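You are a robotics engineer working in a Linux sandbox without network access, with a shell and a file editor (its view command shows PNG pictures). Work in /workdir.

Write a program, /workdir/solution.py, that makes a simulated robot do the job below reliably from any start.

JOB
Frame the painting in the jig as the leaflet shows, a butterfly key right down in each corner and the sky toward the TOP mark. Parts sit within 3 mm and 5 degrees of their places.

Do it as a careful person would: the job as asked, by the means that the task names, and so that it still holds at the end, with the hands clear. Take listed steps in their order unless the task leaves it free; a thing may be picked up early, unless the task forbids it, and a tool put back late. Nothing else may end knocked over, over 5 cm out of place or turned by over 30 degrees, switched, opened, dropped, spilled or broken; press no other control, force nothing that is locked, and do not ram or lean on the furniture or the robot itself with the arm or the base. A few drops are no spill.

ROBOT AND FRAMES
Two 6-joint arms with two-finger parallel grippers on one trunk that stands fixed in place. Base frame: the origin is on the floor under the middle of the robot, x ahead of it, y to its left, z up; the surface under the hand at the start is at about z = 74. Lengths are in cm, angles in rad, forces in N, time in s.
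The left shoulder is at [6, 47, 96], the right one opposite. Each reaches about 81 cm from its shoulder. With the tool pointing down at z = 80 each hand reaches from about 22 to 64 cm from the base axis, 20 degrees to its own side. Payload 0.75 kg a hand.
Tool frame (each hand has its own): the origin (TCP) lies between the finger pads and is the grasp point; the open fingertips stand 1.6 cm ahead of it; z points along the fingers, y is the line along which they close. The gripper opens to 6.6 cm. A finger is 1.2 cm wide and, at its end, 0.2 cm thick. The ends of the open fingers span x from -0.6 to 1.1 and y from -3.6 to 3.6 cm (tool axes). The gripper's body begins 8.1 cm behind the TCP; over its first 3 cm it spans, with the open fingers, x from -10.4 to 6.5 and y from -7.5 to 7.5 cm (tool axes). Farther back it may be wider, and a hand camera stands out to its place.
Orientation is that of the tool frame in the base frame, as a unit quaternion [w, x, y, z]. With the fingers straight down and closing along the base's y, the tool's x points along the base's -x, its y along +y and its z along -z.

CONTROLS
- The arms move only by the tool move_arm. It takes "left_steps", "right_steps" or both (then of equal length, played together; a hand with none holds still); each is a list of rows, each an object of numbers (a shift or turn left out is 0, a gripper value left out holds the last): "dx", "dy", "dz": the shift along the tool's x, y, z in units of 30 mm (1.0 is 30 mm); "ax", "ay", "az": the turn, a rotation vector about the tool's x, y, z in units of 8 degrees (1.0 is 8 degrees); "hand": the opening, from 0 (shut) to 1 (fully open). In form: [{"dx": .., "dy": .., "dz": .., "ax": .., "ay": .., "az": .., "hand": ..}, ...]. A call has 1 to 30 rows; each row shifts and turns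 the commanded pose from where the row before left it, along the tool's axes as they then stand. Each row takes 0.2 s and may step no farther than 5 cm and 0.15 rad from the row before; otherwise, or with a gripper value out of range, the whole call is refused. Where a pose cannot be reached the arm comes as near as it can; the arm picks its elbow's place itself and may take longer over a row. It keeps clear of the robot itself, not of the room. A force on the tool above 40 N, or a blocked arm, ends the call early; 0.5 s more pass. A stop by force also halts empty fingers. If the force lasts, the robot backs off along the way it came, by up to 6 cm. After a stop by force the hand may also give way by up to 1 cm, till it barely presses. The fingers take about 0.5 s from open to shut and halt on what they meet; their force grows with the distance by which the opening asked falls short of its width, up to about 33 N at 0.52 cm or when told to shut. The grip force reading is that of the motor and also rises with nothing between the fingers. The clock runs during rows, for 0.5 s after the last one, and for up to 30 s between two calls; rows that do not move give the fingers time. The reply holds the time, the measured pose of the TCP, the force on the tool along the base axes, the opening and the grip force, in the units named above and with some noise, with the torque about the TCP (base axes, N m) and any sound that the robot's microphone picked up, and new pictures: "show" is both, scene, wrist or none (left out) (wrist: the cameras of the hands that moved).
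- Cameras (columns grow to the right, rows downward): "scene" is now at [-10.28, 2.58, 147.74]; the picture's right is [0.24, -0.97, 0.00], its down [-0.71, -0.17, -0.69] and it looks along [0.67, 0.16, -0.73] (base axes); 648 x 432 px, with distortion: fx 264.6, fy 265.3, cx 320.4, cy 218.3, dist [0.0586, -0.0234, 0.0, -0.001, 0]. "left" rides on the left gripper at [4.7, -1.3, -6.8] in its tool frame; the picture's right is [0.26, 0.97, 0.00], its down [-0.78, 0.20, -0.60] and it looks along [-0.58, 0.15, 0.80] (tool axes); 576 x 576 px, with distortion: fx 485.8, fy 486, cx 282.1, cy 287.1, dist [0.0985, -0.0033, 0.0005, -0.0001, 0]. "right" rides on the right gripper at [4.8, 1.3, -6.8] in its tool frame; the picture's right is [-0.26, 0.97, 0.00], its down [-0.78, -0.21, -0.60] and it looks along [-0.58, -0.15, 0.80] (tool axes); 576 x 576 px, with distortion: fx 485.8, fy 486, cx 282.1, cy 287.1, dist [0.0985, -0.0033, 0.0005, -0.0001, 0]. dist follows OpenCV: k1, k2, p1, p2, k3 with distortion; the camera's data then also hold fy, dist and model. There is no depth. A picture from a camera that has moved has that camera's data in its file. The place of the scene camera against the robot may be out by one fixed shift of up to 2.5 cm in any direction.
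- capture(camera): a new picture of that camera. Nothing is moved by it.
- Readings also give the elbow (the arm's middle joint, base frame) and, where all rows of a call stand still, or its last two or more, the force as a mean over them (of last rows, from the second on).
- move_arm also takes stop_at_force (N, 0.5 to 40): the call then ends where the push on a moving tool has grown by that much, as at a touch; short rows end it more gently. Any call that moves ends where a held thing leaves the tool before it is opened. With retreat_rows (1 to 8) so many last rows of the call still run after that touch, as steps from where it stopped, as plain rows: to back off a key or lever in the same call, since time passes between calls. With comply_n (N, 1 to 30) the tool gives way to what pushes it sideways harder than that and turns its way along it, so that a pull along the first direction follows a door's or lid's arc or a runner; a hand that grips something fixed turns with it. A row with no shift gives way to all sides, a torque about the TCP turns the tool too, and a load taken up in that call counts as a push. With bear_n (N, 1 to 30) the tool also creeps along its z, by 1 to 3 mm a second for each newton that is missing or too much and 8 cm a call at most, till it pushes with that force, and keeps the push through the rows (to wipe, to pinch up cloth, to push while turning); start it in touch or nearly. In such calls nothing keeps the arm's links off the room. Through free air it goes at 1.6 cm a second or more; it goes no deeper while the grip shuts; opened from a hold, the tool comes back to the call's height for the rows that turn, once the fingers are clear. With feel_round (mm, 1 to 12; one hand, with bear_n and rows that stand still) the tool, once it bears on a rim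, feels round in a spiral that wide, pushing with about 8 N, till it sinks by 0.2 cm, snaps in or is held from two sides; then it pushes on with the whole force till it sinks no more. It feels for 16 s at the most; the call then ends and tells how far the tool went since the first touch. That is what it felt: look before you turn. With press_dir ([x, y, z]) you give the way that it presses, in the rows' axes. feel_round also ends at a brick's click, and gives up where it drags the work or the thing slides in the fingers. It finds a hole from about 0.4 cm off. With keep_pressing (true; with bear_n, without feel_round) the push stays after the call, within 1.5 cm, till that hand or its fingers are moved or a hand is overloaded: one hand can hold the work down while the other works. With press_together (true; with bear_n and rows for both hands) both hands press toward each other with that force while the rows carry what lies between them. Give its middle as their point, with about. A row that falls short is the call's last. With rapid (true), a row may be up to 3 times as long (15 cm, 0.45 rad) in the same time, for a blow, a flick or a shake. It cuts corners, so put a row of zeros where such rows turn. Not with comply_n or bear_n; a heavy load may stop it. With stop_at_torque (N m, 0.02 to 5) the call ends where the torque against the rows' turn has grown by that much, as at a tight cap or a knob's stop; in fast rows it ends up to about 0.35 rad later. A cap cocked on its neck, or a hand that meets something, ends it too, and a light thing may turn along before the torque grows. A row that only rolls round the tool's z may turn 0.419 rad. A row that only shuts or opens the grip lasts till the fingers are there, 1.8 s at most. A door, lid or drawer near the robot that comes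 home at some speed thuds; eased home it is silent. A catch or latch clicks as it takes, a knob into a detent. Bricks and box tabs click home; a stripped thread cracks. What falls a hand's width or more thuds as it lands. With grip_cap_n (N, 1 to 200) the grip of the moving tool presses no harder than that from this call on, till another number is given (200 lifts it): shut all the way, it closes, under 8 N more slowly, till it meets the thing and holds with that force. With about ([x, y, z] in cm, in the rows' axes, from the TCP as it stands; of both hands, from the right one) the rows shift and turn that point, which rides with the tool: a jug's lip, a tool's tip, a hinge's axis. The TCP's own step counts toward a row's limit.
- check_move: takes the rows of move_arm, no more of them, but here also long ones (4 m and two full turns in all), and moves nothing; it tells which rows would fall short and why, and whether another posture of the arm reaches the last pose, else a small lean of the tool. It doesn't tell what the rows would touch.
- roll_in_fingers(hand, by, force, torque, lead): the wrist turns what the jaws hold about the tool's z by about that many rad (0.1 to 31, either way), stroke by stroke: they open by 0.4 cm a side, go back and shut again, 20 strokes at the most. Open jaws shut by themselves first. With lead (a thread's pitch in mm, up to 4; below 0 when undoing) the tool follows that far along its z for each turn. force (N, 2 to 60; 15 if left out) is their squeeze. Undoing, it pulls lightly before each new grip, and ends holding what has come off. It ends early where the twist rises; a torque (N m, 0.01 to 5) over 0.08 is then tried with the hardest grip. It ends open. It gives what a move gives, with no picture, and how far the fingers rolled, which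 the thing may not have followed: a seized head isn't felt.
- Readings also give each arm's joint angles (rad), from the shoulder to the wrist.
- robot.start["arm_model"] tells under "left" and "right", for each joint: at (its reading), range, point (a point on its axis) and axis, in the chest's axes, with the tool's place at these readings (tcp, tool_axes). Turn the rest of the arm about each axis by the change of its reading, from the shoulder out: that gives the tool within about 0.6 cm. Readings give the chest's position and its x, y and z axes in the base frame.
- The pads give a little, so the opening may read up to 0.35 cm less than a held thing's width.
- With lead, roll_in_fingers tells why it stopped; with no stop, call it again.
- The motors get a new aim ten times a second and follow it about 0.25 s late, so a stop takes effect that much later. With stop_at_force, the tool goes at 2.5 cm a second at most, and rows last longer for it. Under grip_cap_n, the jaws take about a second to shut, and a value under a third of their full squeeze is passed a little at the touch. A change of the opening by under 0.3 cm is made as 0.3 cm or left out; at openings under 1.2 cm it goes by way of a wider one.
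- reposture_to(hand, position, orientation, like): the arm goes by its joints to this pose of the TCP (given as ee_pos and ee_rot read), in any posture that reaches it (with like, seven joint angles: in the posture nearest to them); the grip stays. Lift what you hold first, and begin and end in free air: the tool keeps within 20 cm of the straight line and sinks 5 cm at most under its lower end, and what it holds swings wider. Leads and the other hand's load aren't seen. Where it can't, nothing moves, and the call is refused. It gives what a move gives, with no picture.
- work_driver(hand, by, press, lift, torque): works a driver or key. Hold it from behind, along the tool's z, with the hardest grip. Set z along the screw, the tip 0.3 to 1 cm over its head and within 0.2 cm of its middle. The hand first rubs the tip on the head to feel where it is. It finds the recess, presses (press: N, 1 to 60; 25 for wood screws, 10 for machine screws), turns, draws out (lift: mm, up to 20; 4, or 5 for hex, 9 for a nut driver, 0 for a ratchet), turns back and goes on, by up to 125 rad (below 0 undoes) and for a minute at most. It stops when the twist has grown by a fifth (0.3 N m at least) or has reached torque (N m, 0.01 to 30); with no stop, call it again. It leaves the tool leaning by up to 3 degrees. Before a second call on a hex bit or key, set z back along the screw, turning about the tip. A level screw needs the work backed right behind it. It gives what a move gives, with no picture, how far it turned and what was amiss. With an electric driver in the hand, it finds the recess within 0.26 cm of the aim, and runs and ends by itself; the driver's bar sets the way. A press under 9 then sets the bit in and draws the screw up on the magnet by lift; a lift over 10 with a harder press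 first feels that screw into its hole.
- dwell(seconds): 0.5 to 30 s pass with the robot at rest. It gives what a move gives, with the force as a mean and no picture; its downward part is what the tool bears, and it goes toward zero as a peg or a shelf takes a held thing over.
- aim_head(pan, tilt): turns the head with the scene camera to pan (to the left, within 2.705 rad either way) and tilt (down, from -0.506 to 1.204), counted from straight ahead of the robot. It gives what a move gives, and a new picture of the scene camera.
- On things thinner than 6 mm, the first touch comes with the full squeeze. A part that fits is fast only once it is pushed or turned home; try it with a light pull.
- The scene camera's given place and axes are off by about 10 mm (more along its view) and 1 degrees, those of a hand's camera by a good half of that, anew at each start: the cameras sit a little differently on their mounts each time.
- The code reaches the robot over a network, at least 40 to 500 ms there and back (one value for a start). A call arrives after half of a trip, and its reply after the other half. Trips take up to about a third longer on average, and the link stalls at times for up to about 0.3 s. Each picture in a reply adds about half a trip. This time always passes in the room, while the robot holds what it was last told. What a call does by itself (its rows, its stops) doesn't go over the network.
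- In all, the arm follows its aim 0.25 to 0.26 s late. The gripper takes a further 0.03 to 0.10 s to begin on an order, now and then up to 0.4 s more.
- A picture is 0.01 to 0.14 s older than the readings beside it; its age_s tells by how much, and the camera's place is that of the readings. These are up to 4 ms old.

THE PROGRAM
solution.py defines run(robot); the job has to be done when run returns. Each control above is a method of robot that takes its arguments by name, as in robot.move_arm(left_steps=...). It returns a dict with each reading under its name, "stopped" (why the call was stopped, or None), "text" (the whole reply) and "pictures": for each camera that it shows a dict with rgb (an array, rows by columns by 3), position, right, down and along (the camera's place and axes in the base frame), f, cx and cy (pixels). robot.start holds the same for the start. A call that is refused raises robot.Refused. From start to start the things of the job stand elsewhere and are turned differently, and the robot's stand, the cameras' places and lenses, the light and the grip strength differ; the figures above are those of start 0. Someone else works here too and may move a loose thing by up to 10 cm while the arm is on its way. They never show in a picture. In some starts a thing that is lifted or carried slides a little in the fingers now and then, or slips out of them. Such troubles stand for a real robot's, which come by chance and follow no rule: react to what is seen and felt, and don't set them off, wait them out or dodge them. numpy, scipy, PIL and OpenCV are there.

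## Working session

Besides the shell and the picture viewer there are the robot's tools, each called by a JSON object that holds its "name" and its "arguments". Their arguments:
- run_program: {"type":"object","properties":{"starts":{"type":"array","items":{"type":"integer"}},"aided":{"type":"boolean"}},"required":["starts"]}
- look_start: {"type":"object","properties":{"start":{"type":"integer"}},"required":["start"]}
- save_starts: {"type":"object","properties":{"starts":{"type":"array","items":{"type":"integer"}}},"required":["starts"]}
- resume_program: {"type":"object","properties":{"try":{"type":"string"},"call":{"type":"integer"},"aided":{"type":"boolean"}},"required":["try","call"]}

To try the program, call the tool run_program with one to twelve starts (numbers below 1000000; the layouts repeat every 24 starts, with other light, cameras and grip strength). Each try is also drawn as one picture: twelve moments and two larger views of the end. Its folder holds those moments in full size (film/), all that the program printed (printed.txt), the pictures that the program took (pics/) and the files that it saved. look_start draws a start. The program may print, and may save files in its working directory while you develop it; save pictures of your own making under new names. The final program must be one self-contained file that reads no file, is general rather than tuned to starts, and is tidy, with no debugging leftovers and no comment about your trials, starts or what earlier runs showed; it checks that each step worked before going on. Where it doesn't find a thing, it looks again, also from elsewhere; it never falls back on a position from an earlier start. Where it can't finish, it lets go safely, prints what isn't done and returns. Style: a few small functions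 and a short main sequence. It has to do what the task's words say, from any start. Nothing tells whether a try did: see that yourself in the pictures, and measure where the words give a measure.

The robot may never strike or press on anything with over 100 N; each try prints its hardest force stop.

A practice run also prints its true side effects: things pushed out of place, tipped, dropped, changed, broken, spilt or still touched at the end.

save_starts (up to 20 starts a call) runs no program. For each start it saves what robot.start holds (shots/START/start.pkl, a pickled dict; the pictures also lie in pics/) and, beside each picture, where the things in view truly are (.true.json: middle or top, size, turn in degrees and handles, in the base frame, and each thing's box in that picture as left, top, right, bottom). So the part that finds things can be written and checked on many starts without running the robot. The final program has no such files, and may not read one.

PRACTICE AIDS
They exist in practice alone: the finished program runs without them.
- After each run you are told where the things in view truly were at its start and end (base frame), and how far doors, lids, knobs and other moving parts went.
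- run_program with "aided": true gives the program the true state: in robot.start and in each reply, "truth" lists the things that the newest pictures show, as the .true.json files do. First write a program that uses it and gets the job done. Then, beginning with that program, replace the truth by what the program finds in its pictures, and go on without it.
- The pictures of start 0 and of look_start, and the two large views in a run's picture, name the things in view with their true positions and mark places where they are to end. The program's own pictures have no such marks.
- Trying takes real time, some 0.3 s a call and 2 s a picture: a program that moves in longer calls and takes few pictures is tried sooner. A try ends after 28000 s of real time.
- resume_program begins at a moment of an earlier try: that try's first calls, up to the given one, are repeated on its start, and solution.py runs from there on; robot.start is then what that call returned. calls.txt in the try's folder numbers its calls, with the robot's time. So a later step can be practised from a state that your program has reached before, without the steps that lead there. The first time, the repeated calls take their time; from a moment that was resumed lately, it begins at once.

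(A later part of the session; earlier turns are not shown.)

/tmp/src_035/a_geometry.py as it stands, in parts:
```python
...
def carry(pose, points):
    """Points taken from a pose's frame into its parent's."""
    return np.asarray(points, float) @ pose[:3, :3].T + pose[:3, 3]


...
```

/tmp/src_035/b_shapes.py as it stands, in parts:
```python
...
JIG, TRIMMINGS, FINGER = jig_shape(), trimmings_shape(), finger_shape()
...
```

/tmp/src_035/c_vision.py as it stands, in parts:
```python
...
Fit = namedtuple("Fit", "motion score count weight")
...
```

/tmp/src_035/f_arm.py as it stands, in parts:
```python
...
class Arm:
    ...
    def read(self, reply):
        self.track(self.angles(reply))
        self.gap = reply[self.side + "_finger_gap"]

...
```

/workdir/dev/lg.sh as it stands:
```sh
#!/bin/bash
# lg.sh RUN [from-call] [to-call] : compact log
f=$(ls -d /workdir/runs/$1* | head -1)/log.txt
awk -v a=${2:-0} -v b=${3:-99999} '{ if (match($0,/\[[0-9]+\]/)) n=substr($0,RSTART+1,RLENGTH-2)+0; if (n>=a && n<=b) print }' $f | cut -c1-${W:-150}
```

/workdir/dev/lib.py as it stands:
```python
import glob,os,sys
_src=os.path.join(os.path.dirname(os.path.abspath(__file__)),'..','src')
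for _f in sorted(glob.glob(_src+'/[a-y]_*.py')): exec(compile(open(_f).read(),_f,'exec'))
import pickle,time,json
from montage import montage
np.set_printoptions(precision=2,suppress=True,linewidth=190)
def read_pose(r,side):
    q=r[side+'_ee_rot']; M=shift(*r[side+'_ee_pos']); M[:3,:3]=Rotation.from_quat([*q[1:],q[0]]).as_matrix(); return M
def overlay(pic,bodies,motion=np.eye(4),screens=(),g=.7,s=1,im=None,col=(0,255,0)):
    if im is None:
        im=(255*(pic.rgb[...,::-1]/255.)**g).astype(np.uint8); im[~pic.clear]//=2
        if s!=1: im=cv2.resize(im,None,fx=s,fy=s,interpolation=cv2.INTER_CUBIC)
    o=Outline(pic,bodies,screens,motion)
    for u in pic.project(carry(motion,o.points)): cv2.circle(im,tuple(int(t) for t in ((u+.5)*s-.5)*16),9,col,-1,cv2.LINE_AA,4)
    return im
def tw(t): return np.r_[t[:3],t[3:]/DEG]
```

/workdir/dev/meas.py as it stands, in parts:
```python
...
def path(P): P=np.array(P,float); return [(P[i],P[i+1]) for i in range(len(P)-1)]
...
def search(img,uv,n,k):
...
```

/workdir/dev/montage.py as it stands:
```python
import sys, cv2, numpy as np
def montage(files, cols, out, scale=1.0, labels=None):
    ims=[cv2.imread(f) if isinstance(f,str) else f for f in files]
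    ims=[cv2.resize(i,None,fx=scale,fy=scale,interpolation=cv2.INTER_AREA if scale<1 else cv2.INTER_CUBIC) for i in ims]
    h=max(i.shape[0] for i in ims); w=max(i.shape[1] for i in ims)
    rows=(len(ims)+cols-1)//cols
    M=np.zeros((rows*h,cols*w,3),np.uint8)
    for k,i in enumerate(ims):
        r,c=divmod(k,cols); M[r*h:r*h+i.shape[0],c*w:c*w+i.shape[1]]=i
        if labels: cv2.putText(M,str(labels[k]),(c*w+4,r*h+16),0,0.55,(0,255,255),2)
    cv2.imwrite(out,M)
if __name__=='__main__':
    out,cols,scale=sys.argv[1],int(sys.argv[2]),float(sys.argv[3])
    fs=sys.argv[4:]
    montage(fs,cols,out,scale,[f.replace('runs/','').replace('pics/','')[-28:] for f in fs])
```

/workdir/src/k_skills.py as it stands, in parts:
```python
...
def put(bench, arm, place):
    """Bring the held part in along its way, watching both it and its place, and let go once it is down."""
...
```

```bash
cd /workdir; cat src/j_search.py src/f_arm.py
```

```text
# ---------------------------------------------------------------- searching

KINDS = (BARNS, SPRUCES, RAILS, KEYS)
LIKELY = {BARNS.name: 0.45, SPRUCES.name: 0.42, RAILS.name: 0.55, KEYS.name: 0.45}  # least score of a hint
TURNS = {RAILS.name: (np.eye(4), shift(y=3.8) @ turn(2, np.pi)), KEYS.name: turn(2, np.arange(6) * 30 * DEG)}
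LYING = [turn(2, yaw * DEG) @ turn(axis, np.pi / 2) for axis in (0, 1) for yaw in range(0, 360, 15)]
RISEN = [shift(z=rise) for rise in (0, 0.5, 1)]
LEANING = [shift(z=1) @ turn(axis, sense * angle * DEG) for sense in (1, -1)
           for axis, angle in ((0, 14), (0, 28), (0, 42), (1, 14), (1, 28))]
ANYHOW = [*LYING, *turn(2, np.arange(12) * 15 * DEG),
          *(screw(np.r_[0, 0, 0, spin]) for spin in Rotation.random(300, random_state=1).as_rotvec())]


def round_about(point, reach):
    return point[0] - reach, point[0] + reach, point[1] - reach, point[1] + reach


def quartered(count):
    """The jig given some quarter turns about the middle of its plate."""
    return shift(0.9) @ turn(2, count * np.pi / 2) @ shift(-0.9)


def find_jig(picture, area, extent):
    """The jig's pose as a picture shows it, or None."""
    guess = spot(picture, JIGS, area, extent, floor=TABLE + PLATE, most=1)[0][1]
    tries = []
    for pose in (guess @ quartered(count) for count in range(4)):
        modes = np.r_[wobble(pose, [0.8, 0.8, 0], [0, 0, 3 * DEG]), wobble(picture.pose, 1.0, 1.2 * DEG)]
        fit = align([(picture, [Body(JIG, pose)], [])], modes)
        tries.append((fit.score + 0.04 * pose[0, 0], fit, pose))
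    _, fit, pose = max(tries, key=lambda t: t[0])
    return fit.motion @ pose if matches(fit, 0.3) else None


def head_picture(bench):
    for arm in bench.arms:
        route(bench, arm, park_pose(arm))
    picture = Picture(bench.robot.aim_head(pan=0.0, tilt=0.85)["pictures"]["scene"])
    picture.pose = bench.head_fix @ picture.pose
    return picture


def survey(bench, picture):
    """Note from the head's picture where parts seem to lie and what else stands about."""
    bench.loose = [part for part in bench.loose if part.doubt <= SEEN]
    bench.extent = area = table_extent(picture)
    for kind in KINDS:
        if kind is KEYS:
            bench.obstacles = obstacle_heights(picture, bench.extent, bench.bodies())
            area = area & (bench.obstacles < TABLE + 0.5)
        for _ in range(bench.missing(kind) + 2 * (kind is KEYS and bench.missing(kind) > 0)):
            score, pose = spot(picture, kind, WORKTOP, area, bench.bodies(), most=1)[0]
            if score > LIKELY[kind.name]:
                bench.loose.append(Part(kind, pose, GLIMPSED))


def meet_jig(bench, arm):
    """Let an arm learn from two or more views of the jig where it stands toward it."""
    views, last = 0, None
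    for _ in range(6):
        last = vantage(bench, bench.jig.pose[:3, 3], 36 - 8 * (views > 0), [arm], last)[1]
        travel(bench, arm, last, OPEN)
        picture = arm.look()
        picture.blank(fingers(arm.tool(), arm.gap))
        if not views:
            seen = find_jig(picture, round_about(bench.jig.pose[:2, 3], 12), bench.extent | True)
            if seen is None:
                continue
            count = round(wrap(yaw_of(seen) - yaw_of(bench.jig.pose)) / (np.pi / 2))
            bench.jig = Body(JIG, bench.jig.pose @ quartered(count))
            arm.learn(picture, align_from(picture, bench.jig, seen))
        check_hand(bench, arm, picture)
        views += picture.anchored
        if views == 2:
            return
    raise DeadEnd(f"the {arm.side} hand does not make out the jig")


def align_from(picture, body, seen):
    """The fit of a body that is known to show at about some other pose."""
    fit = align([(picture, [Body(body.shape, seen)], [])], wobble(seen, 0.2, 0.5 * DEG))
    return fit._replace(motion=fit.motion @ seen @ inv(body.pose), weight=fit.weight / 100)


def get_bearings(bench):
    for arm in bench.arms:
        arm.regain()
        arm.find_mount()
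    for _ in range(3):
        picture = head_picture(bench)
        seen = find_jig(picture, WORKTOP, table_extent(picture))
        if seen is not None:
            break
    else:
        raise DeadEnd("the jig is not to be seen")
    bench.jig = Body(JIG, flattened(seen, TABLE + PLATE))
    bench.head_fix = bench.jig.pose @ inv(seen)
    picture.pose = bench.head_fix @ picture.pose
    survey(bench, picture)
    for arm in bench.arms:
        meet_jig(bench, arm)


def key_guesses(picture, middle, ways, most, spreads=()):
    """Those of some ways for a key to lie near a point that fit a picture's edges best, each at its best spot.

    For each of the spreads, the best ways so far are varied by angles of that size.
    """
    steps = np.array(list(itertools.product(range(-20, 21, 2), repeat=2)))

    def rated(way):
        pose = shift(*middle) @ way @ shift(*-KEY.middle)
        outline = Outline(picture, [Body(KEY, pose)], [], np.eye(4))
        merits = picture.edge_sum(picture.project(outline.points) + steps[:, None], outline.bins, 2)
        there = picture.on_plane(picture.project(middle) + steps[merits.argmax()], middle[2])[0]
        return merits.max() / (len(outline.points) + 10), way, shift(*there - middle) @ pose

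    def best(ways, count):
        return sorted(map(rated, ways), key=lambda rating: -rating[0])[:count]

    found = best(ways, 3 * most)
    for spread in spreads:
        spins = [screw(np.r_[0, 0, 0, spin]) for spin in RANDOM.normal(size=(20, 3)) * spread * DEG]
        found = [best([way, *spins @ way], 1)[0] for _, way, _ in found]
    return [pose for *_, pose in best([way for _, way, _ in found], most)]


def first_guesses(picture, part):
    """Poses on the table from which to match a part that has been spotted by its colour."""
    guesses = [part.pose @ start for start in TURNS.get(part.kind.name, [np.eye(4)])]
    if part.kind is KEYS:
        guesses += [KEY.lowered(pose, TABLE) for pose in key_guesses(picture, part.middle(), LYING, 3)]
    return guesses


def look_at(bench, point, distance, unlike=None):
    arm, q = vantage(bench, point, distance, bench.arms, unlike)
    travel(bench, arm, q, OPEN)
    return arm, observe(bench, arm)


def note_parts(bench, arm, picture, area):
    """Note afresh all parts that lie on the table in full view."""
    def in_view(part):
        return in_sight(picture, part, 12) > 0.8

    bench.loose = [part for part in bench.loose if not in_view(part)
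                   or part.doubt <= SEEN and (not part.on_table() or check_part(bench, arm, picture, part))]
    for kind in KINDS:
        known = bench.known()
        for score, pose in spot(picture, kind, area, bench.extent, known, most=4):
            part = Part(kind, pose, 1.0)
            if score > 0.8 * LIKELY[kind.name] and in_view(part) and not overlaps(part, known, 0.4):
                hints = [b for b in bench.loose if b.doubt > SEEN and (overlaps(part, [b]) or overlaps(b, [part]))]
                bench.loose = [b for b in bench.loose if b not in hints]
                found = check_part(bench, arm, picture, part, first_guesses(picture, part))
                bench.loose += [part] if found else hints
                known += [part] * found


def inspect(bench, point, distance):
    """Look for parts round a spot on the table, if a hand can."""
    try:
        arm, picture = look_at(bench, (*point[:2], TABLE), distance)
    except Trouble:
        return
    note_parts(bench, arm, picture, round_about(point, 0.7 * distance))


def odd_spots(bench, picture, odd, near, most=9):
    """Points, just over whatever lies there, where a picture has most oddities."""
    odd = cv2.GaussianBlur(odd.astype(np.float32), (0, 0), 14)
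    floors = raised(np.full_like(bench.obstacles, TABLE), bench.known())
    points = np.dstack([GRID, floors + 0.7])[bench.extent & (bench.obstacles < TABLE + 0.5)]
    points = points[(np.abs(picture.project(points) - picture.size / 2) < picture.size / 2 - 20).all(1)]
    u, v = picture.project(points).round().astype(int).T
    merits = odd[v, u] / (1 + norm(points - near, axis=1) / 8)
    for _ in range(most * (len(points) > 0)):
        yield points[merits.argmax()]
        merits[norm(points - points[merits.argmax()], axis=1) < 1.8] = -1


def fallen_guesses(bench, picture, lost):
    """Sets of poses from which to match a part that has fallen: at an empty place, or anyhow and on anything."""
    kind = lost.kind
    for place in bench.unfilled():
        if place.kind is kind and set(bench.fitted) >= {rail.name for rail in place.rails}:
            if apart(bench.goal(place), lost.pose) < 6:
                yield 0.4, [bench.goal(place) @ way for way in RISEN + LEANING * (kind is KEYS)]
    if kind is KEYS:
        mask, rest = unexplained(bench, picture), copy.copy(picture)
        rest.maps = {1: picture.edge_map(1) * mask}
        odd = rest.edge_map(1).max(0) ** 2 + 0.3 * (pale_on_rails(bench, picture) & mask)
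        for middle in odd_spots(bench, picture, odd, lost.middle()):
            yield 0.8, key_guesses(rest, middle, ANYHOW, 4, (9, 4))
        return
    alike = [body for body in bench.known() if body.shape is kind.shape]
    for _, pose in spot(picture, DARK_RAILS if kind is RAILS else kind, round_about(lost.middle(), 14),
                        bench.extent, alike, TABLE + PLATE, 2):
        yield 1.0, [shift(z=rise) @ pose @ start for start in TURNS.get(kind.name, [np.eye(4)]) for rise in (0, 0.8, 1.8)]


def find_fallen(bench, lost):
    """Look from several sides for a part that has fallen, so that it is in nobody's way unseen. Tells if it shows."""
    before, last = bench.known(), None
    for distance in (20, 26, 22, 30) if lost.kind is KEYS else (28, 34, 28):
        arm, picture = look_at(bench, (*lost.middle()[:2], TABLE + PLATE), distance, last)
        note_parts(bench, arm, picture, round_about(lost.middle(), 0.7 * distance))
        for doubt, guesses in fallen_guesses(bench, picture, lost):
            part = Part(lost.kind, guesses[0], doubt)
            if bench.missing(lost.kind) > 0 and check_part(bench, arm, picture, part, guesses, flat=False):
                bench.loose.append(part)
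                if not part.on_table():
                    return True
        new = [part for part in bench.known() if part.shape is lost.shape and not any(part is b for b in before)]
        if bench.missing(lost.kind) <= 0 or any(p.pose[2, 2] < 0.9 or apart(p.pose, lost.pose) < 5 for p in new):
            return True
        last = arm.q
    return False


def follow_hints(bench, kind):
    for hint in [part for part in bench.loose if part.kind is kind and part.doubt > SEEN]:
        if hint in bench.loose and bench.missing(kind) > 0:
            bench.loose.remove(hint)
            inspect(bench, hint.middle(), 20 if kind is KEYS else 27)


def searches(bench, kind):
    """Look ever harder for a kind of part, pausing after each step: by the hints at hand, with the head, everywhere.

    A new find calls for a new survey, since the head may have taken it for an obstacle.
    """
    sweep = sorted(itertools.product((35, 51, 67), range(-36, 37, 18)), key=lambda p: norm(p - bench.lost_at[:2]))
    surveyed = None
    while sweep:
        follow_hints(bench, kind)
        yield [part for part in bench.loose if part.kind is kind and part.doubt <= SEEN]
        if surveyed is None or bench.missing(kind) < surveyed:
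            surveyed = bench.missing(kind)
            survey(bench, head_picture(bench))
        else:
            inspect(bench, sweep.pop(0), 30)
    yield [part for part in bench.loose if part.kind is kind and part.doubt <= SEEN]


def next_leg(bench, place):
    """The next leg toward filling a place. What lies in the jig or askew goes first."""
    for parts in searches(bench, place.kind):
        if leg := plan(bench, [part for part in parts if not part.on_table()], place) or plan(bench, parts, place):
            return leg
    raise DeadEnd(f"no {place.kind.name} is to be had")


# ---------------------------------------------------------------- the arms

OPEN = 6.6
DROOP = np.array([0, 2.3, 2.7, 8, 7, 0]) * 1e-3       # rad that a joint gives for each N m of weight
STICK = np.array([3.5, 13, 9, 3.8, 3.3, 6.3]) * 1e-3  # rad by which friction holds a joint back
BRISK = np.array([3, 9, 9, 4, 7, 4]) * 1e-3           # rad for each cm at which a joint turns steadily
RUN_UP = 2.5
STIFFNESS = np.array([100, 245, 250, 48, 110, 20])    # N m for each rad
USUAL_WEIGHT = np.array([0, 8.5, 4, 0, 0, 0])
# What the readings miss, by its usual size: each joint's zero, its give under weight, the shoulder's
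# place, the tool's place on the wrist, and a part for each joint that passes with the posture.
ZERO, GIVE, SHOULDER, WRIST, PASSING = slice(6), slice(6, 12), slice(12, 15), slice(15, 21), slice(21, 27)
ERRORS = np.r_[np.full(6, 1.6 * DEG), np.array([0, 0.15, 0.4, 1, 1, 0]) * DEG, 2.5, 2.5, 0.3,
               np.full(3, 0.15), np.full(3, 0.3 * DEG), np.array([0.08, 0.08, 0.1, 0.2, 0.2, 0.2]) * DEG]


class Trouble(Exception):
    """A step did not work out."""


class DeadEnd(Trouble):
    """Trouble that a new try is unlikely to mend."""


class Arm:
    """One arm with its camera. It learns from pictures where its tool truly is."""

    def __init__(self, robot, side):
        self.robot, self.side, self.sign = robot, side, 1 if side == "left" else -1
        self.error, self.doubt = np.zeros(len(ERRORS)), np.diag(ERRORS ** 2)
        reply = robot.dwell(seconds=0.5)
        self.q = self.angles(reply)
        self.read(reply)
        self.aim = self.q - DROOP * weight_torques(self.sign, self.q)
        self.heading = np.zeros(6)
        self.mount = self.given_mount = inv(forward(self.sign, self.q)) @ self.capture().pose
        self.held = self.grip = self.taken = None
        self.slipped = False

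    def angles(self, reply):
        """The joint readings, which are coarse, refined by the reading of the tool's pose."""
        q, pose = np.delete(reply[self.side + "_joint angles"], 2), shift(*reply[self.side + "_ee_pos"])
        pose[:3, :3] = Rotation.from_quat(np.roll(reply[self.side + "_ee_rot"], -1)).as_matrix()
        weights = np.repeat([0.06, 1], 3)
        slopes = jacobian(self.sign, q) * weights[:, None]
        return q + np.linalg.solve(slopes.T @ slopes + np.eye(6),
                                   slopes.T @ (weights * between(forward(self.sign, q), pose)))

    def read(self, reply):
        self.track(self.angles(reply))
        self.gap = reply[self.side + "_finger_gap"]

    def track(self, q):
        keep = np.ones(len(ERRORS))
        keep[PASSING] = np.exp(-norm(q - self.q) / 0.4 - 0.03)
        self.error = self.error * keep
        self.doubt = self.doubt * np.outer(keep, keep) + np.diag((1 - keep ** 2) * ERRORS ** 2)
        self.q = q

    # ---- where the tool truly is

    def tool(self, q=None, error=None):
        q, e = self.q if q is None else q, self.error if error is None else error
        q = q + e[ZERO] + e[PASSING] + e[GIVE] * (weight_torques(self.sign, q) - USUAL_WEIGHT)
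        return shift(*e[SHOULDER]) @ forward(self.sign, q) @ screw(e[WRIST])

    def rough_tools(self, q):
        e = self.error
        return shift(*e[SHOULDER]) @ forward(self.sign, q + e[ZERO]) @ screw(e[WRIST])

    def rough_joints(self, tools):
        e = self.error
        return inverse(self.sign, shift(*-e[SHOULDER]) @ tools @ inv(screw(e[WRIST]))) - e[ZERO]

    def joints(self, tool):
        """The readings at which the tool truly has a pose."""
        q = self.rough_joints(tool) - self.error[PASSING]
        if np.isfinite(q).all():
            q = q - self.error[GIVE] * (weight_torques(self.sign, q) - USUAL_WEIGHT)
        if not within_limits(q):
            raise Trouble(f"the {self.side} hand cannot reach there")
        return q

    def sensitivity(self):
        """The tool's twist about the base origin for each of the errors."""
        tool = self.tool()
        steps = [twist_of(tool, self.tool(error=self.error + 1e-5 * e)) for e in np.eye(len(ERRORS))]
        return np.array(steps).T * 1e5

    def modes(self):
        """Twists by which the tool may be off."""
        slopes, floor = self.sensitivity(), wobble(self.tool(), 0.05, 0.2 * DEG)
        return np.linalg.cholesky(2 * slopes @ self.doubt @ slopes.T + floor.T @ floor).T

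    def learn(self, picture, fit, loose=STILL):
        """Take in a fit to this hand's picture. Along the loose modes the things may be off, not the hand."""
        weight = fit.weight / (1 + fit.count / 25)
        pull = loose @ weight
        weight = weight - pull.T @ np.linalg.solve(pull @ loose.T + np.eye(len(loose)), pull)
        slopes, tool = self.sensitivity(), self.tool()
        gain = self.doubt @ slopes.T @ np.linalg.solve(
            np.eye(6) + weight @ slopes @ self.doubt @ slopes.T, weight)
        self.error = self.error + gain @ twist_of(tool, inv(fit.motion) @ tool)
        self.doubt = self.doubt - gain @ slopes @ self.doubt
        self.doubt = (self.doubt + self.doubt.T) / 2
        picture.pose = self.camera()

    def unsettle(self):
        """Trust less what the last pictures told, for things have not gone as they should."""
        self.doubt[PASSING, PASSING] += np.diag((2 * ERRORS[PASSING]) ** 2)

    def learn_height(self, point, height):
        """Take in how high a point of the tool truly is."""
        x, y, z = carry(self.tool(), point)
        slopes = np.array([0, 0, 1, y, -x, 0]) @ self.sensitivity()
        gain = self.doubt @ slopes / (slopes @ self.doubt @ slopes + 0.04 ** 2)
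        self.error, self.doubt = self.error + gain * (height - z), self.doubt - np.outer(gain, slopes @ self.doubt)

    # ---- moving

    def send(self, aims, gap=None):
        """Command these joint angles, one a row."""
        poses = forward(self.sign, np.array([self.aim, *aims]))
        rows = []
        for step in inv(poses[:-1]) @ poses[1:]:
            values = np.r_[step[:3, 3] / 3, Rotation.from_matrix(step[:3, :3]).as_rotvec() / (8 * DEG)]
            rows.append(dict(zip(("dx", "dy", "dz", "ax", "ay", "az"), values.tolist())))
        if gap is not None:
            rows[0]["hand"] = float(np.clip(gap / OPEN, 0, 1))
        for first in range(0, len(rows), 30):
            try:
                reply = self.robot.move_arm(**{self.side + "_steps": rows[first:first + 30]}, show="none")
            except self.robot.Refused as refusal:
                raise Trouble(f"a move was refused: {refusal}") from None
            self.read(reply)
            self.aim = aims[first:first + 30][-1]
            self.slipped = bool(self.held) and (self.gap < 0.4 or "left the tool" in reply["text"])
            if self.slipped or reply["stopped"] or "short by" in reply["text"]:
                self.regain()
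                raise Trouble(f"the {self.held.kind.name} slipped out" if self.slipped else
                              f"the {self.side} arm was stopped: {reply['stopped'] or 'out of reach'}")

    def regain(self):
        """Make the commanded pose known again, where the arm stands."""
        self.aim, self.heading = self.q - DROOP * weight_torques(self.sign, self.q), np.zeros(6)
        pose = forward(self.sign, self.aim)
        try:
            self.read(self.robot.reposture_to(
                hand=self.side, position=pose[:3, 3].tolist(), like=np.insert(self.aim, 2, 0).tolist(),
                orientation=np.roll(Rotation.from_matrix(pose[:3, :3]).as_quat(), 1).tolist()))
        except self.robot.Refused:
            pass

    def follow(self, waypoints, stride=4.0, gap=None):
        """Go through joint readings in rows of `stride` cm, leading each joint by its droop and friction."""
        aims, last = [self.aim], self.q
        for q in waypoints:
            self.heading = np.where(np.abs(q - last) > 0.002, np.sign(q - last), self.heading)
            lead = self.heading * STICK - DROOP * weight_torques(self.sign, q)
            aims += spaced(self.sign, aims[-1], last + lead, 4.0)
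            aims += spaced(self.sign, aims[-1], q + lead, stride)
            last = q
        self.send(aims[1:] + aims[-1:], gap)

    def slide(self, tool, stride=1.0, gap=None):
        """Take the tool to a pose in a roughly straight line."""
        start = self.tool()
        twist = between(start, tool)
        count = 1 + int(norm(twist[:3]) / 2)
        self.follow([self.joints(screw(twist * (i + 1) / count, start[:3, 3]) @ start) for i in range(count)],
                    stride, gap)

    def pushing(self, point, force):
        """How far to aim beyond a touch so that a point of the tool presses straight down."""
        return -0.01 * force * jacobian(self.sign, self.q, point)[2] / STIFFNESS

    def bear(self, point, force):
        """Press down with a point of the tool for a moment, and tell how low it got."""
        rest, push = self.aim, self.pushing(point, force)
        self.send([rest + share * push for share in (0.15, 0.3, 0.45, 0.6, 0.8, 1, 1, 1)])
        lowest = carry(self.tool(), point)[2]
        self.send([rest + share * push for share in (0.6, 0.2, 0, 0)])
        return lowest

    def fingers_to(self, gap):
        self.send([self.aim] * 4, gap)

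    def capture(self):
        return Picture(self.robot.capture(camera=self.side)["pictures"][self.side])

    def look(self):
        """A picture from this hand."""
        picture = self.capture()
        self.track(inverse(self.sign, picture.pose @ inv(self.given_mount)))
        picture.pose = self.camera()
        return picture

    def camera(self):
        return self.tool() @ self.mount

    def find_mount(self):
        """Measure how the camera sits on the gripper, from the fingers that it shows."""
        for gaps in ((3.5, OPEN), (2.5, 5, OPEN), (4.2, OPEN)):
            jobs = []
            for gap in gaps:
                self.fingers_to(gap)
                picture = self.look()
                picture.pose = self.mount
                jobs.append((picture, fingers(np.eye(4), self.gap), []))
            fit = align(jobs, wobble(self.mount, 0.55, 0.5 * DEG))
            if fit.score > 0.6:
                break
        self.mount = inv(fit.motion) @ self.mount


class Glide:
    """A straight run of the fingertips to a pose, during which every joint keeps turning its own way.

    Friction then holds each joint back by the same amount every time, and that amount is learnt and led.
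    `goal` is a function that gives the tool's pose at the end, by the newest knowledge.
    """

    def __init__(self, arm, goal, way):
        q, spins = arm.joints(goal()), RANDOM.normal(size=(4000, 3)) * 0.5 * DEG
        twists = np.c_[np.tile(way / norm(way), (len(spins), 1)), spins]
        rates = np.linalg.solve(jacobian(arm.sign, q, TIP), twists.T).T
        costs = 3 * (np.maximum(1 - np.abs(rates) / BRISK, 0) ** 2).sum(1) + norm(spins / DEG, axis=1) ** 2
        best = (costs + 9 * ~within_limits(q - 6 * rates, 0.03)).argmin()
        self.arm, self.goal, self.twist, self.ways = arm, goal, twists[best], np.sign(rates[best])
        self.lead, self.gain = self.ways * STICK, 1.0

    def pose(self, short):
        """The tool's pose so far short of the goal."""
        goal = self.goal()
        return screw(-self.twist * np.repeat([short, min(short, 4.5)], 3), carry(goal, TIP)) @ goal

    def aim_for(self, q):
        return q + self.lead - DROOP * weight_torques(self.arm.sign, q)

    def to(self, short, gap=None):
        """Stop so far short of the goal, after backing off for a run-up if there is no room for one."""
        arm, q = self.arm, self.arm.joints(self.pose(short))
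        if ((q - arm.q) * self.ways / BRISK).min() < 0.3:
            back = arm.joints(self.pose(short + RUN_UP))
            arm.follow([back], 1.5)
        else:
            back = arm.q
        aims = spaced(arm.sign, arm.aim, self.aim_for(back), 4.0)
        self.run(aims + spaced(arm.sign, aims[-1], self.aim_for(q), 0.7), gap)
        self.lead = self.lead + self.gain * (q - arm.q)
        self.gain = max(0.5, 0.85 * self.gain)

    def on(self, short, beyond=0.0, force=0.0):
        """Go on from a stop to the goal, or aim beyond it. With a force, press down on the way."""
        arm = self.arm
        end = self.pose(self.miss(short)[1] / self.twist[2] - beyond)
        step = arm.joints(end) - arm.joints(self.pose(short))
        if force:
            push = arm.pushing(TIP, force)
            self.run([arm.aim + way * step + share * push for way, share in (
                (0.2, 0), (0.4, 0), (0.45, 0.1), (0.45, 0.2), (0.45, 0.35), (0.45, 0.5), (0.45, 0.7),
                (0.45, 1), (0.45, 1), (0.45, 1), (0.7, 0.7), (1, 0.3), (1, 0))])
        else:
            self.run(spaced(arm.sign, arm.aim, arm.aim + step, 0.25))

    def run(self, aims, gap=None):
        self.arm.heading = self.ways
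        self.arm.send(aims + aims[-1:] * 2, gap)

    def miss(self, short, points=TIP[None]):
        """How far, at worst, some points of the tool are beside where they should be, and how far above."""
        off = carry(self.arm.tool(), points) - carry(self.pose(short), points)
        above = off[:, 2].mean()
        off -= above * self.twist[:3] / self.twist[2]
        return norm(off[:, :2], axis=1).max(), above


def twist_of(start, end):
    """The twist about the base origin that takes one pose to another near it."""
    step = between(start, end)
    return np.r_[step[:3] - np.cross(step[3:], start[:3, 3]), step[3:]]


def spaced(sign, start, end, stride):
    """Joint angles from start (left out) to end, close enough to each other for one row."""
    poses = forward(sign, start + np.outer(np.linspace(0, 1, 21), end - start))
    turns = Rotation.from_matrix(poses[:-1, :3, :3].transpose(0, 2, 1) @ poses[1:, :3, :3]).magnitude()
    count = 1 + int(20 * max(norm(np.diff(poses[:, :3, 3], axis=0), axis=1).max() / stride, turns.max() / 0.135))
    return list(start + np.outer(np.arange(1, count + 1) / count, end - start))
```

```bash
cd /workdir; cat dev/t_ins.py; cat dev/x_debug.py; cat dev/st.py; cat dev/v.sh; ls runs | tail -30
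```

```text
import re,glob,sys,os,numpy as np
rows=[]
for run in sorted(sum((glob.glob('/workdir/runs/%s_*'%a) for a in sys.argv[1:]),[])):
    L=open(run+'/log.txt').read().split('\n'); last=None
    for i,l in enumerate(L):
        if re.search(r'\] pick \w+ key',l): last=l
        m=re.search(r'\[(\d+)\] put (\w+ \w+) key',l)
        if not m or last is None: continue
        seq=''; sc={}; j=i+1
        while j<len(L) and '####' not in L[j]:
            x=L[j]
            a=re.search(r'=align K pic(\d+) s([\d.]+)',x)
            if a and 'P' not in seq: sc[a[1]]=max(sc.get(a[1],0),float(a[2]))
            if '=on ' in x and 'P' not in seq: seq+='p(%s)'%re.search(r'off \[\s*\S+\s+\S+\s+([-\d.]+)',x)[1]
            if re.search(r'=fingers_to 0.00',x) and 'P' not in seq: seq+='l'
            if '] press ' in x: seq+='P'
            if 'TROUBLE' in x: seq+=' !'+x.split('TROUBLE')[1][:25]
            if 'find_fallen' in x: break
            j+=1
        if j+1<len(L) and 'find_fallen' in L[j+1] and '!' not in seq: seq+=' !lost'
        g=re.search(r'pick (\w+) key.*tilt (\S+) x \S+ w (\S+)(?: h )?(\S*)',last)
        rows.append((float(g[3]),int(g[2]),os.path.basename(run)[4:],m[1],g[1][0],m[2],g[4],np.median(list(sc.values())) if sc else 0,seq))
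from collections import defaultdict
D=defaultdict(list)
for r in rows: D[r[:2]].append(r)
for k in sorted(D):
    good=[r for r in D[k] if re.fullmatch(r'p\([-\d.]+\)P+',r[-1])]
    print(k,len(good),'/',len(D[k]),'scores good %.2f..%.2f'%(min([r[7] for r in good],default=0),max([r[7] for r in good],default=0)))
    for r in D[k]:
        if r not in good: print('     ',*r[2:7],'%.2f'%r[7],r[8])
# ---- debugging hooks (never part of the final program)
import pickle, time, traceback, sys, os
np.set_printoptions(precision=2, suppress=True, linewidth=200)
_LOG = open('log.txt', 'w'); _N = {'call': 0, 'pic': 0, 'depth': 0}; _ST = {}; _FITS = []; _PICS = []
def dbg(*a):
    print('  ' * _N['depth'] + '[%d]' % _N['call'], *a, file=_LOG, flush=True)
def _pl(P): return '(%.2f %.2f %.2f y%.1f t%.1f)' % (*P[:3, 3], yaw_of(P) / DEG, np.arccos(np.clip(P[2, 2], -1, 1)) / DEG)
class _Robot:
    def __init__(s, r): s._r = r; s.start = r.start; s.Refused = r.Refused
    def __getattr__(s, n):
        f = getattr(s._r, n)
        def g(**k):
            _N['call'] += 1; r = f(**k); _ST['reply'] = r if 'clock' in r else _ST.get('reply', {})
            if r.get('stopped') or 'short by' in r['text']: dbg('STOP', r.get('stopped'), [l for l in r['text'].split('\n') if 'stops so' in l or 'short by' in l or 'sound' in l], r.get('left_finger_gap'), r.get('right_finger_gap'))
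            elif 'sound' in r['text'] or 'heard' in r['text']: dbg('SOUND', [l for l in r['text'].split('\n') if 'sound' in l or 'heard' in l])
            if r.get('pictures'): _N['pic'] = _N['call']; _PICS.append(_N['call']); _ST['truth'] = r.get('truth')
            return r
        return g
_QUIET = []
def _wrap(name, before=None, after=None, owner=None):
    f = getattr(owner, name) if owner else globals()[name]
    def g(*a, **k):
        if before: dbg(name, before(*a, **k))
        _N['depth'] += 1
        try: r = f(*a, **k)
        except Trouble as e:
            if e is not _ST.get('e'): _ST['e'] = e; dbg('TROUBLE', e)
            raise
        finally: _N['depth'] -= 1
        if after:
            t = after(r, *a, **k)
            if t is not None: dbg('=' + name, t)
        return r
    setattr(owner, name, g) if owner else globals().__setitem__(name, g)
def _shape_name(s): return {id(RAIL): 'R', id(KEY): 'K', id(PANEL): 'P', id(JIG): 'J', id(FINGER): 'F'}[id(s)]
def _after_align(fit, jobs, modes):
    pic, bodies, screens = jobs[0]; c = bodies[0].pose
    d = between(c, fit.motion @ c)
    _FITS.append((_N['pic'], pic.pose.copy(), _ST.get('gap'), [(_shape_name(b.shape), b.pose.copy()) for b in bodies],
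                  [(_shape_name(b.shape), b.pose.copy()) for b in screens], modes, tuple(fit), np.packbits(pic.clear)))
    return '%s pic%d s%.2f n%d d%s r%s' % (''.join(_shape_name(b.shape) for b in bodies), _N['pic'], fit.score, fit.count, d[:3], (d[3:] / DEG).round(1))
_wrap('align', None, _after_align)
_wrap('spot', None, lambda r, pic, kind, *a, **k: kind.name + ' ' + ' '.join('%.2f@%.0f,%.0f,%.0f' % (s, *P[:2, 3], yaw_of(P) / DEG) for s, P in r))
_wrap('bear', lambda arm, p, f: '%s %s' % (f, carry(arm.tool(), p)), lambda r, arm, p, f: '%.2f %s' % (r, carry(arm.tool(), p)), Arm); _wrap('learn_height', lambda arm, p, h: '%.2f' % (carry(arm.tool(), p)[2] - h), lambda r, arm, p, h: '%.2f F%s' % (carry(arm.tool(), p)[2] - h, _ST['reply'].get(arm.side + '_contact_force')), Arm)
def _gl(g, short):
    t, P = g.arm.tool(), g.pose(short)
    return '%s %.1f off %s %s F%s' % (g.arm.side[0], short, carry(t, TIP) - carry(P, TIP), (between(P, t)[3:] / DEG).round(1), np.round(_ST['reply'].get(g.arm.side + '_contact_force', 0)))
_wrap('to', None, lambda r, g, short, *a: _gl(g, short), Glide); _wrap('on', lambda g, short, *a: _gl(g, short), lambda r, g, short, *a: _gl(g, 0), Glide)
_wrap('fingers_to', None, lambda r, arm, g: '%.2f -> %.2f' % (g, arm.gap), Arm)
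_wrap('route', None, lambda r, b, arm, q, *a: '%s q%s miss %s' % (arm.side[0], q, (1000 * (q - arm.q)).round()))
_wrap('inspect', lambda b, p, *a: np.array(p), lambda r, b, *a: ' '.join('%s%s%s' % (p.kind.name[0], '?' * (p.doubt > SEEN), p.pose[:2, 3].round(1)) for p in b.loose))
_wrap('survey', None, lambda r, b, *a: _pl(b.jig.pose) + ' '.join('%s%s%s' % (p.kind.name[0], '?' * (p.doubt > SEEN), p.pose[:2, 3].round(1)) for p in b.loose))
_wrap('meet_jig', lambda b, arm: arm.side, lambda r, b, arm: '%s %s' % (arm.error[ZERO] / DEG, arm.error[SHOULDER]))
_wrap('pick', lambda b, arm, part, g: '%s %s %s tilt %.0f x %.1f w %.1f' % (arm.side, part.kind.name, _pl(part.pose), -np.arcsin(g.tool[2, 0]) / DEG, carry(g.tool, TIP)[0], g.width) + ' h %.1f' % (carry(part.pose @ g.tool, TIP)[2] - carry(part.pose, part.shape.corners)[:, 2].min()) + (' skew %.0f' % (g.skew / DEG) if g.skew else ''))
_wrap('put', lambda b, arm, pl: '%s %s' % (pl.name, _pl(b.goal(pl))))
_wrap('let_go', lambda b, arm: _pl(in_hand(arm)[0].pose))
_wrap('press', lambda b, p, s, f: '%s %s' % (f, s)); _wrap('push_rail', lambda b, p, pl: _pl(p.pose))
def _tr(p): return [(t['centre'], t['yaw'], t['tilt']) for t in (_ST.get('truth') or []) if norm(np.array(t['centre']) - carry(p.pose, p.shape.points.mean(0))) < 5 and t['name'][-3:] == p.kind.name[-3:]]
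_wrap('misfit', None, lambda r, b, p, pl: '%s off %s %s' % (np.array(r), _pl(inv(b.goal(pl)) @ p.pose), _tr(p)) if r[0] < 6 else None)
def _so(r, picture, body, others):
    colours = against_table(picture); w = colours[..., 0] - colours[..., 2]
    inside = picture.silhouette([body]) & picture.clear; around = picture.silhouette([body], 12) & ~picture.silhouette([body], 5) & picture.clear & ~picture.silhouette(others, 3)
    return '%s in %.2f (%.2f) out %.2f' % (r, (w[inside] > .14).mean(), np.median(w[inside]), (w[around] > .14).mean())
_wrap('stands_out', None, _so)
def _lu(r, bench, arm, *a):
    tr = [(t['centre'], t['yaw'], t['tilt']) for t in (_ST.get('truth') or []) if norm(np.array(t['centre']) - carry(arm.tool(), TIP)) < 6 and t['name'][-3:] == arm.held.kind.name[-3:]]
    return '%s truth %s' % (_pl(in_hand(arm)[0].pose), tr)
_wrap('line_up', None, _lu)
_wrap('check_part', None, lambda r, b, arm, pic, p, *a, **k: '%s %s%s' % (r, _pl(p.pose), ' mid %s %s' % (p.middle(), _tr(p)) if not p.on_table() or p.pose[2, 2] < .9 else ''))
_wrap('is_new_part', None, lambda r, b, pic, p, found, fit, flat: '%s s%.2f n%d clear %.2f' % (r, fit.score, fit.count, clearance(found, b.known(p))))
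def _ff(r, b, l): return '%s | truth %s' % (['%s mid %s' % (_pl(p.pose), p.middle()) for p in b.loose if p.doubt <= SEEN and norm(p.middle() - l.middle()) < 12 and p.kind is l.kind and (not p.on_table() or norm(p.middle() - l.middle()) < 9)], [(t['centre'], t['yaw'], t['tilt']) for t in (_ST.get('truth') or []) if norm(np.array(t['centre']) - l.middle()) < 9 and t['name'][-3:] == l.kind.name[-3:]])
_wrap('find_fallen', lambda b, l: (b.fallen.append(l), _dump(b, 'fallen'), b.fallen.pop(), '%s %s' % (l.kind.name, l.middle()))[3], _ff)
_wrap('review', lambda b, pl: str([p.name for p in pl]))
def _dump(bench, tag):
    arms = [{k: v for k, v in vars(a).items() if k not in ('robot', 'held')} for a in bench.arms]
    part = lambda p: (p.kind.name, {k: v for k, v in vars(p).items() if k not in ('kind', 'shape')})
    st = dict(arms=arms, jig=bench.jig.pose, extent=np.packbits(bench.extent), obstacles=np.round((bench.obstacles - TABLE) * 5).astype(np.uint8),
              head_fix=bench.head_fix, loose=[part(p) for p in bench.loose], fitted={k: part(p) for k, p in bench.fitted.items()}, call=_N['call'], tag=tag,
              more=(bench.lost_at, [part(p) for p in bench.fallen], bench.key_fell))
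    import zlib; open('state_%d.pkz' % _N['call'], 'wb').write(zlib.compress(pickle.dumps(st)))
def _restore(bench, st):
    def part(name, d):
        p = Part({k.name: k for k in KINDS}[name], d['pose'], d['doubt']); vars(p).update(d); return p
    for a, d in zip(bench.arms, st['arms']): vars(a).update(d)
    bench.jig = Body(JIG, st['jig']); bench.extent = np.unpackbits(st['extent']).reshape(GRID.shape[:2]) > 0
    bench.obstacles = (st['obstacles'] / 5 + TABLE).astype(np.float32); bench.head_fix = st['head_fix']
    bench.loose = [part(*p) for p in st['loose']]; bench.fitted = {k: part(*p) for k, p in st['fitted'].items()}
    _N['call'] += st['call']
    if 'more' in st: bench.lost_at, f, bench.key_fell = st['more']; bench.fallen = [part(*p) for p in ([f] if isinstance(f, tuple) else f or [])]
_fill = fill_next
def fill_next(bench):
    name = bench.unfilled()[0].name
    if STOP_BEFORE and name.startswith(STOP_BEFORE): _dump(bench, name); dbg('#### STOP before', name); raise SystemError('debug stop')
    if not any(a.held for a in bench.arms): _dump(bench, name)
    dbg('#### fill', name, 't=%.0f real=%.0f' % (_ST.get('reply', {}).get('clock', 0), time.time() - _ST['t0']))
    if time.time() - _ST['t0'] > 4000: raise SystemError('debug time-out')
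    try: _fill(bench)
    except ValueError: traceback.print_exc(file=_LOG); raise
_Bench, _bearings, _run = Bench, get_bearings, run
def get_bearings(bench):
    if RESUME is None: return _bearings(bench)
    import base64, zlib; _restore(bench, pickle.loads(zlib.decompress(base64.b64decode(RESUME))))
def run(robot):
    _ST['t0'] = time.time(); r = _Robot(robot)
    try: _run(r)
    except Exception: traceback.print_exc(file=sys.stdout); traceback.print_exc(file=_LOG)
    dbg('#### end t=%.0f real=%.0f' % (_ST.get('reply', {}).get('clock', 0), time.time() - _ST['t0']))
    import zlib; open('fits.pkz', 'wb').write(zlib.compress(pickle.dumps((_FITS, _PICS))))
import sys; sys.path.insert(0,'/workdir/dev')
from lib import *
import zlib
def restore(run,call):
    st=pickle.loads(zlib.decompress(open(glob.glob('/workdir/runs/%s/state_%d.pkz'%(run,call))[0],'rb').read()))
    b=Bench.__new__(Bench); b.arms=[]
    def part(name,d):
        p=Part({k.name:k for k in KINDS}[name],d['pose'],d['doubt']); vars(p).update(d); return p
    for d in st['arms']:
        a=Arm.__new__(Arm); vars(a).update(d); a.held=None; b.arms.append(a)
    b.jig=Body(JIG,st['jig']); b.extent=np.unpackbits(st['extent']).reshape(GRID.shape[:2])>0
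    b.obstacles=(st['obstacles']/5+TABLE).astype(np.float32); b.head_fix=st['head_fix']; b.lost_at,f,b.key_fell=st.get('more',(np.zeros(3),None,False)); b.fallen=[part(*p) for p in ([f] if isinstance(f,tuple) else f or [])]; b.setbacks=Counter(); b.unfound=[]
    b.loose=[part(*p) for p in st['loose']]; b.fitted={k:part(*p) for k,p in st['fitted'].items()}
    return b
def drawmap(b,without=None):
    h=b.room(without)[0]; im=cv2.applyColorMap(np.clip((h-TABLE)*12+40*(h>TABLE+.01),0,255).astype(np.uint8),cv2.COLORMAP_TURBO); im[~b.extent]//=2
    return cv2.resize(im[40:520,60:360].transpose(1,0,2)[::-1,::-1],None,fx=1.7,fy=1.7,interpolation=cv2.INTER_NEAREST)
#!/bin/bash
# v.sh RUN from to [extra grep]: brief log
W=${W:-165}; /workdir/dev/lg.sh $1 $2 $3 | grep "####\|pick \|put \|STOP\|TROUBLE\|misfit\|push_rail\|SOUND\|INJECT\|find_fallen\|review\|press \|Error${4:+\|$4}" | sed 's/^ *//; s/  */ /g' | cut -c1-$W
033_start107
033_start108
033_start109
033_start110
033_start111
033_start112
033_start113
033_start114
033_start97
034_start113
035_start115
035_start116
035_start117
035_start118
035_start119
035_start120
035_start122
035_start134
035_start135
035_start137
036_start138
036_start139
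036_start140
036_start141
036_start142
036_start143
036_start144
036_start145
036_start146
036_start158
```

```bash
cd /workdir/dev; cat > t_tip.py <<'E'
import sys; sys.path.insert(0,'/workdir/dev')
from lib import *
import zlib,re,os
rows=[]
for run in sorted(sum((glob.glob('/workdir/runs/%s_*'%a) for a in sys.argv[1:]),[])):
    if not os.path.exists(run+'/fits.pkz'): continue
    F,_=pickle.loads(zlib.decompress(open(run+'/fits.pkz','rb').read()))
    L=open(run+'/log.txt').read().split('\n'); last=None; put=None
    for i,l in enumerate(L):
        if re.search(r'\] pick \w+ key',l): last=l
        if '] put ' in l: put=re.search(r'put (\w+ \w+) key',l)
        if not put or not last: continue
        m=re.search(r'\[(\d+)\] =(on|fingers_to 0.00) ',l)
        if not m or l.startswith('  '*3): continue
        nxt=L[i+1]; a=re.search(r'=align K pic(\d+) s([\d.]+)',nxt)
        if not a: continue
        pic=int(a[1]); fs=[f for f in F if f[0]==pic]
        K=[f for f in fs if f[3][0][0]=='K']; J=[f for f in fs if f[3][0][0]=='J']
        if not J: continue
        fi=K[0][4][0][1]; fj=K[0][4][1][1]
        pts=np.r_[carry(fi,FINGER.solids[0][:4]),carry(fj,FINGER.solids[0][:4])]
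        before=pts[:,2].min()
        fitJ=Fit(*J[0][6]); after=carry(inv(fitJ.motion),pts)[:,2].min()
        fk=max((Fit(*k[6]) for k in K),key=lambda f:f.score)
        depth0=before-K[0][3][0][1][2,3]; depth1=before-(fk.motion@K[0][3][0][1])[2,3]
        out=''; j=i+1
        while j<len(L) and '####' not in L[j]:
            x=L[j]
            if '] on ' in x and 'let' not in out: out+='again'; break
            if '=line_up' in x and 'let' not in out: out+='again'; break
            if '] let_go' in x: out+='let(%s) '%re.search(r'\(\S+ \S+ (\S+)',x)[1]
            b=re.search(r'=bear (\S+)',x)
            if b: out+='P%s '%b[1]
            if 'TROUBLE' in x: out+='!'+x.split('TROUBLE')[1][:25]
            j+=1
        g=re.search(r'pick (\w+) key.*tilt (\S+) x \S+ w (\S+)(?: h )?(\S*)',last)
        rows.append((after,'%s %4d %s w%s t%3s %s tip %.2f->%.2f depth %.2f->%.2f s%.2f %s'%(os.path.basename(run)[:3]+'_'+os.path.basename(run)[9:],pic,m[2][:2],g[3],g[2],''.join(w[0] for w in put[1].split()),before,after,depth0,depth1,fk.score,out)))
for r in sorted(rows): print(r[1])
E
python3 t_tip.py 035 036 | cut -c1-130
```

```text
036_138  424 on w2.2 t-10 br tip 76.77->76.73 depth 0.65->0.68 s0.84 let(76.09) P77.26 
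036_142  439 on w2.2 t  0 br tip 76.83->76.83 depth 0.51->0.56 s0.75 let(76.29) P77.23 
036_145  337 on w2.2 t-10 br tip 76.89->76.85 depth 0.66->0.71 s0.81 let(76.18) P77.21 
036_141  397 on w2.2 t-10 br tip 76.93->76.85 depth 0.29->0.25 s0.80 let(76.66) P77.31 
036_140  353 on w2.2 t-10 br tip 76.83->76.85 depth 0.65->0.68 s0.81 let(76.15) P77.22 
036_142  540 on w1.1 t-10 bl tip 77.00->76.87 depth 0.73->0.79 s0.70 let(76.22) P77.37 
036_158  360 on w2.2 t-10 br tip 76.91->76.90 depth 0.28->0.30 s0.79 let(76.55) P77.25 
036_139  336 on w1.1 t 28 tl tip 76.95->76.92 depth 0.54->0.54 s0.68 let(76.42) P77.37 
036_138  305 on w1.1 t 28 tl tip 76.92->76.92 depth 0.62->0.58 s0.70 let(76.36) P77.27 
036_158  313 on w1.1 t 28 tl tip 76.93->76.93 depth 0.75->0.77 s0.72 let(76.17) P77.29 
036_139  454 on w2.2 t  0 bl tip 76.94->76.95 depth 0.57->0.55 s0.77 let(76.40) P77.36 
036_146  364 on w2.2 t  0 br tip 76.82->76.95 depth 0.68->0.69 s0.78 let(76.08) P77.18 
036_140  279 on w1.1 t 20 tl tip 76.96->76.95 depth 0.42->0.42 s0.72 let(76.55) P77.32 
036_138  229 on w1.1 t 20 tr tip 77.01->76.96 depth 0.65->0.54 s0.67 let(76.50) P77.36 
036_144  678 on w1.1 t 28 bl tip 77.02->76.97 depth 0.68->0.61 s0.69 let(76.41) P77.38 
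036_144  525 on w2.2 t 28 br tip 76.98->76.97 depth 0.59->0.56 s0.71 let(76.42) P77.33 
036_141  257 on w1.1 t 20 tr tip 76.93->76.98 depth 0.83->0.99 s0.68 let(75.98) P77.20 
036_145  215 on w1.1 t 20 tr tip 77.02->76.98 depth 0.78->0.74 s0.72 let(76.31) P77.26 
036_141  329 on w1.1 t 28 tl tip 76.99->76.98 depth 0.97->0.99 s0.69 let(75.97) P77.33 
036_146  325 on w1.1 t 20 tl tip 76.95->76.98 depth 0.70->0.68 s0.66 let(76.30) P77.29 
036_139  235 on w1.1 t 20 tr tip 77.01->76.99 depth 0.71->0.61 s0.70 let(76.35) P77.19 
036_145  291 on w1.1 t 28 tl tip 76.98->76.99 depth 0.61->0.63 s0.59 let(76.35) P77.36 
036_145  407 on w1.1 t 20 bl tip 76.99->76.99 depth 0.50->0.50 s0.72 let(76.50) P77.29 
036_158  442 on w1.1 t-35 bl tip 77.03->77.00 depth 0.61->0.26 s0.62 let(76.42) P77.33 
036_144  460 on w1.1 t 35 tl tip 76.98->77.01 depth 0.50->0.33 s0.64 let(76.65) P77.25 
036_146  473 on w1.1 t 20 bl tip 77.04->77.01 depth 0.83->0.75 s0.66 let(76.31) P77.29 
036_146  244 on w1.1 t 20 tr tip 77.00->77.01 depth 0.54->0.54 s0.70 let(76.51) P77.30 
036_139  378 on w2.2 t 20 br tip 76.92->77.02 depth 0.73->0.74 s0.73 let(76.19) P77.27 
036_142  213 on w1.1 t 10 tr tip 76.87->77.03 depth 0.79->0.77 s0.66 let(76.09) P77.25 
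036_140  201 on w1.1 t 20 tr tip 76.98->77.04 depth 0.70->0.62 s0.63 let(76.36) P77.21 
036_158  220 on w1.1 t 20 tr tip 76.96->77.04 depth 0.71->0.67 s0.72 let(76.32) P77.26 
036_141  442 on w1.1 t 20 bl tip 77.08->77.07 depth 0.67->0.69 s0.64 let(76.38) P77.35 
036_143  265 on w1.1 t 28 tr tip 77.05->77.09 depth 0.62->0.56 s0.57 let(76.52) P77.27 
036_142  346 on w2.2 t-10 br tip 77.44->77.31 depth 0.62->1.23 s0.35 again
036_142  341 fi w2.2 t-10 br tip 77.56->77.38 depth 0.61->1.04 s0.30 again
036_144  260 on w1.1 t 35 tr tip 77.46->77.41 depth 0.70->0.57 s0.75 ! the right hand cannot re
036_142  329 on w2.2 t-10 br tip 77.45->77.44 depth 0.62->1.23 s0.34 again
036_142  354 fi w2.2 t-10 br tip 77.62->77.47 depth 0.62->1.24 s0.30 ! the key does not go in
036_142  316 on w2.2 t-10 br tip 77.49->77.47 depth 0.62->0.61 s0.79 again
036_138  351 on w2.2 t-10 br tip 77.59->77.52 depth 1.02->1.00 s0.69 let(76.54) P76.86 
036_140  433 fi w1.1 t 20 bl tip 77.57->77.53 depth 0.69->0.88 s0.71 let(76.67) P77.29 
036_142  324 fi w2.2 t-10 br tip 77.61->77.60 depth 0.62->1.19 s0.35 again
036_144  633 fi w1.1 t 28 bl tip 77.67->77.63 depth 0.78->0.39 s0.68 ! the right hand cannot re
035_117  374 fi w1.1 t 28 tl tip 77.63->77.63 depth 0.81->0.55 s0.60 ! the left hand cannot rea
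036_144  341 on w1.1 t 35 tr tip 77.61->77.64 depth 0.71->0.67 s0.66 again
035_119  413 fi w2.2 t 20 br tip 77.69->77.65 depth 0.59->0.93 s0.66 again
036_142  261 on w2.2 t 35 tl tip 77.67->77.66 depth 0.60->0.66 s0.68 again
035_119  511 fi w1.1 t 28 bl tip 77.72->77.76 depth 0.78->0.64 s0.71 again
036_144  624 on w1.1 t 28 bl tip 77.80->77.78 depth 0.80->0.70 s0.70 again
036_140  425 on w1.1 t 20 bl tip 77.82->77.79 depth 0.69->0.70 s0.72 again
036_144  347 fi w1.1 t 35 tr tip 77.84->77.80 depth 0.68->0.82 s0.72 again
036_144  354 on w1.1 t 35 tr tip 77.81->77.81 depth 0.72->0.78 s0.76 again
035_135  398 fi w1.1 t-30 bl tip 77.86->77.85 depth 0.61->0.76 s0.68 again
035_119  533 fi w1.1 t 28 bl tip 78.01->78.00 depth 0.66->0.95 s0.66 ! the right hand cannot re
036_143  358 on w1.1 t-40 tl tip 78.04->78.00 depth 1.18->1.17 s0.54 again
```

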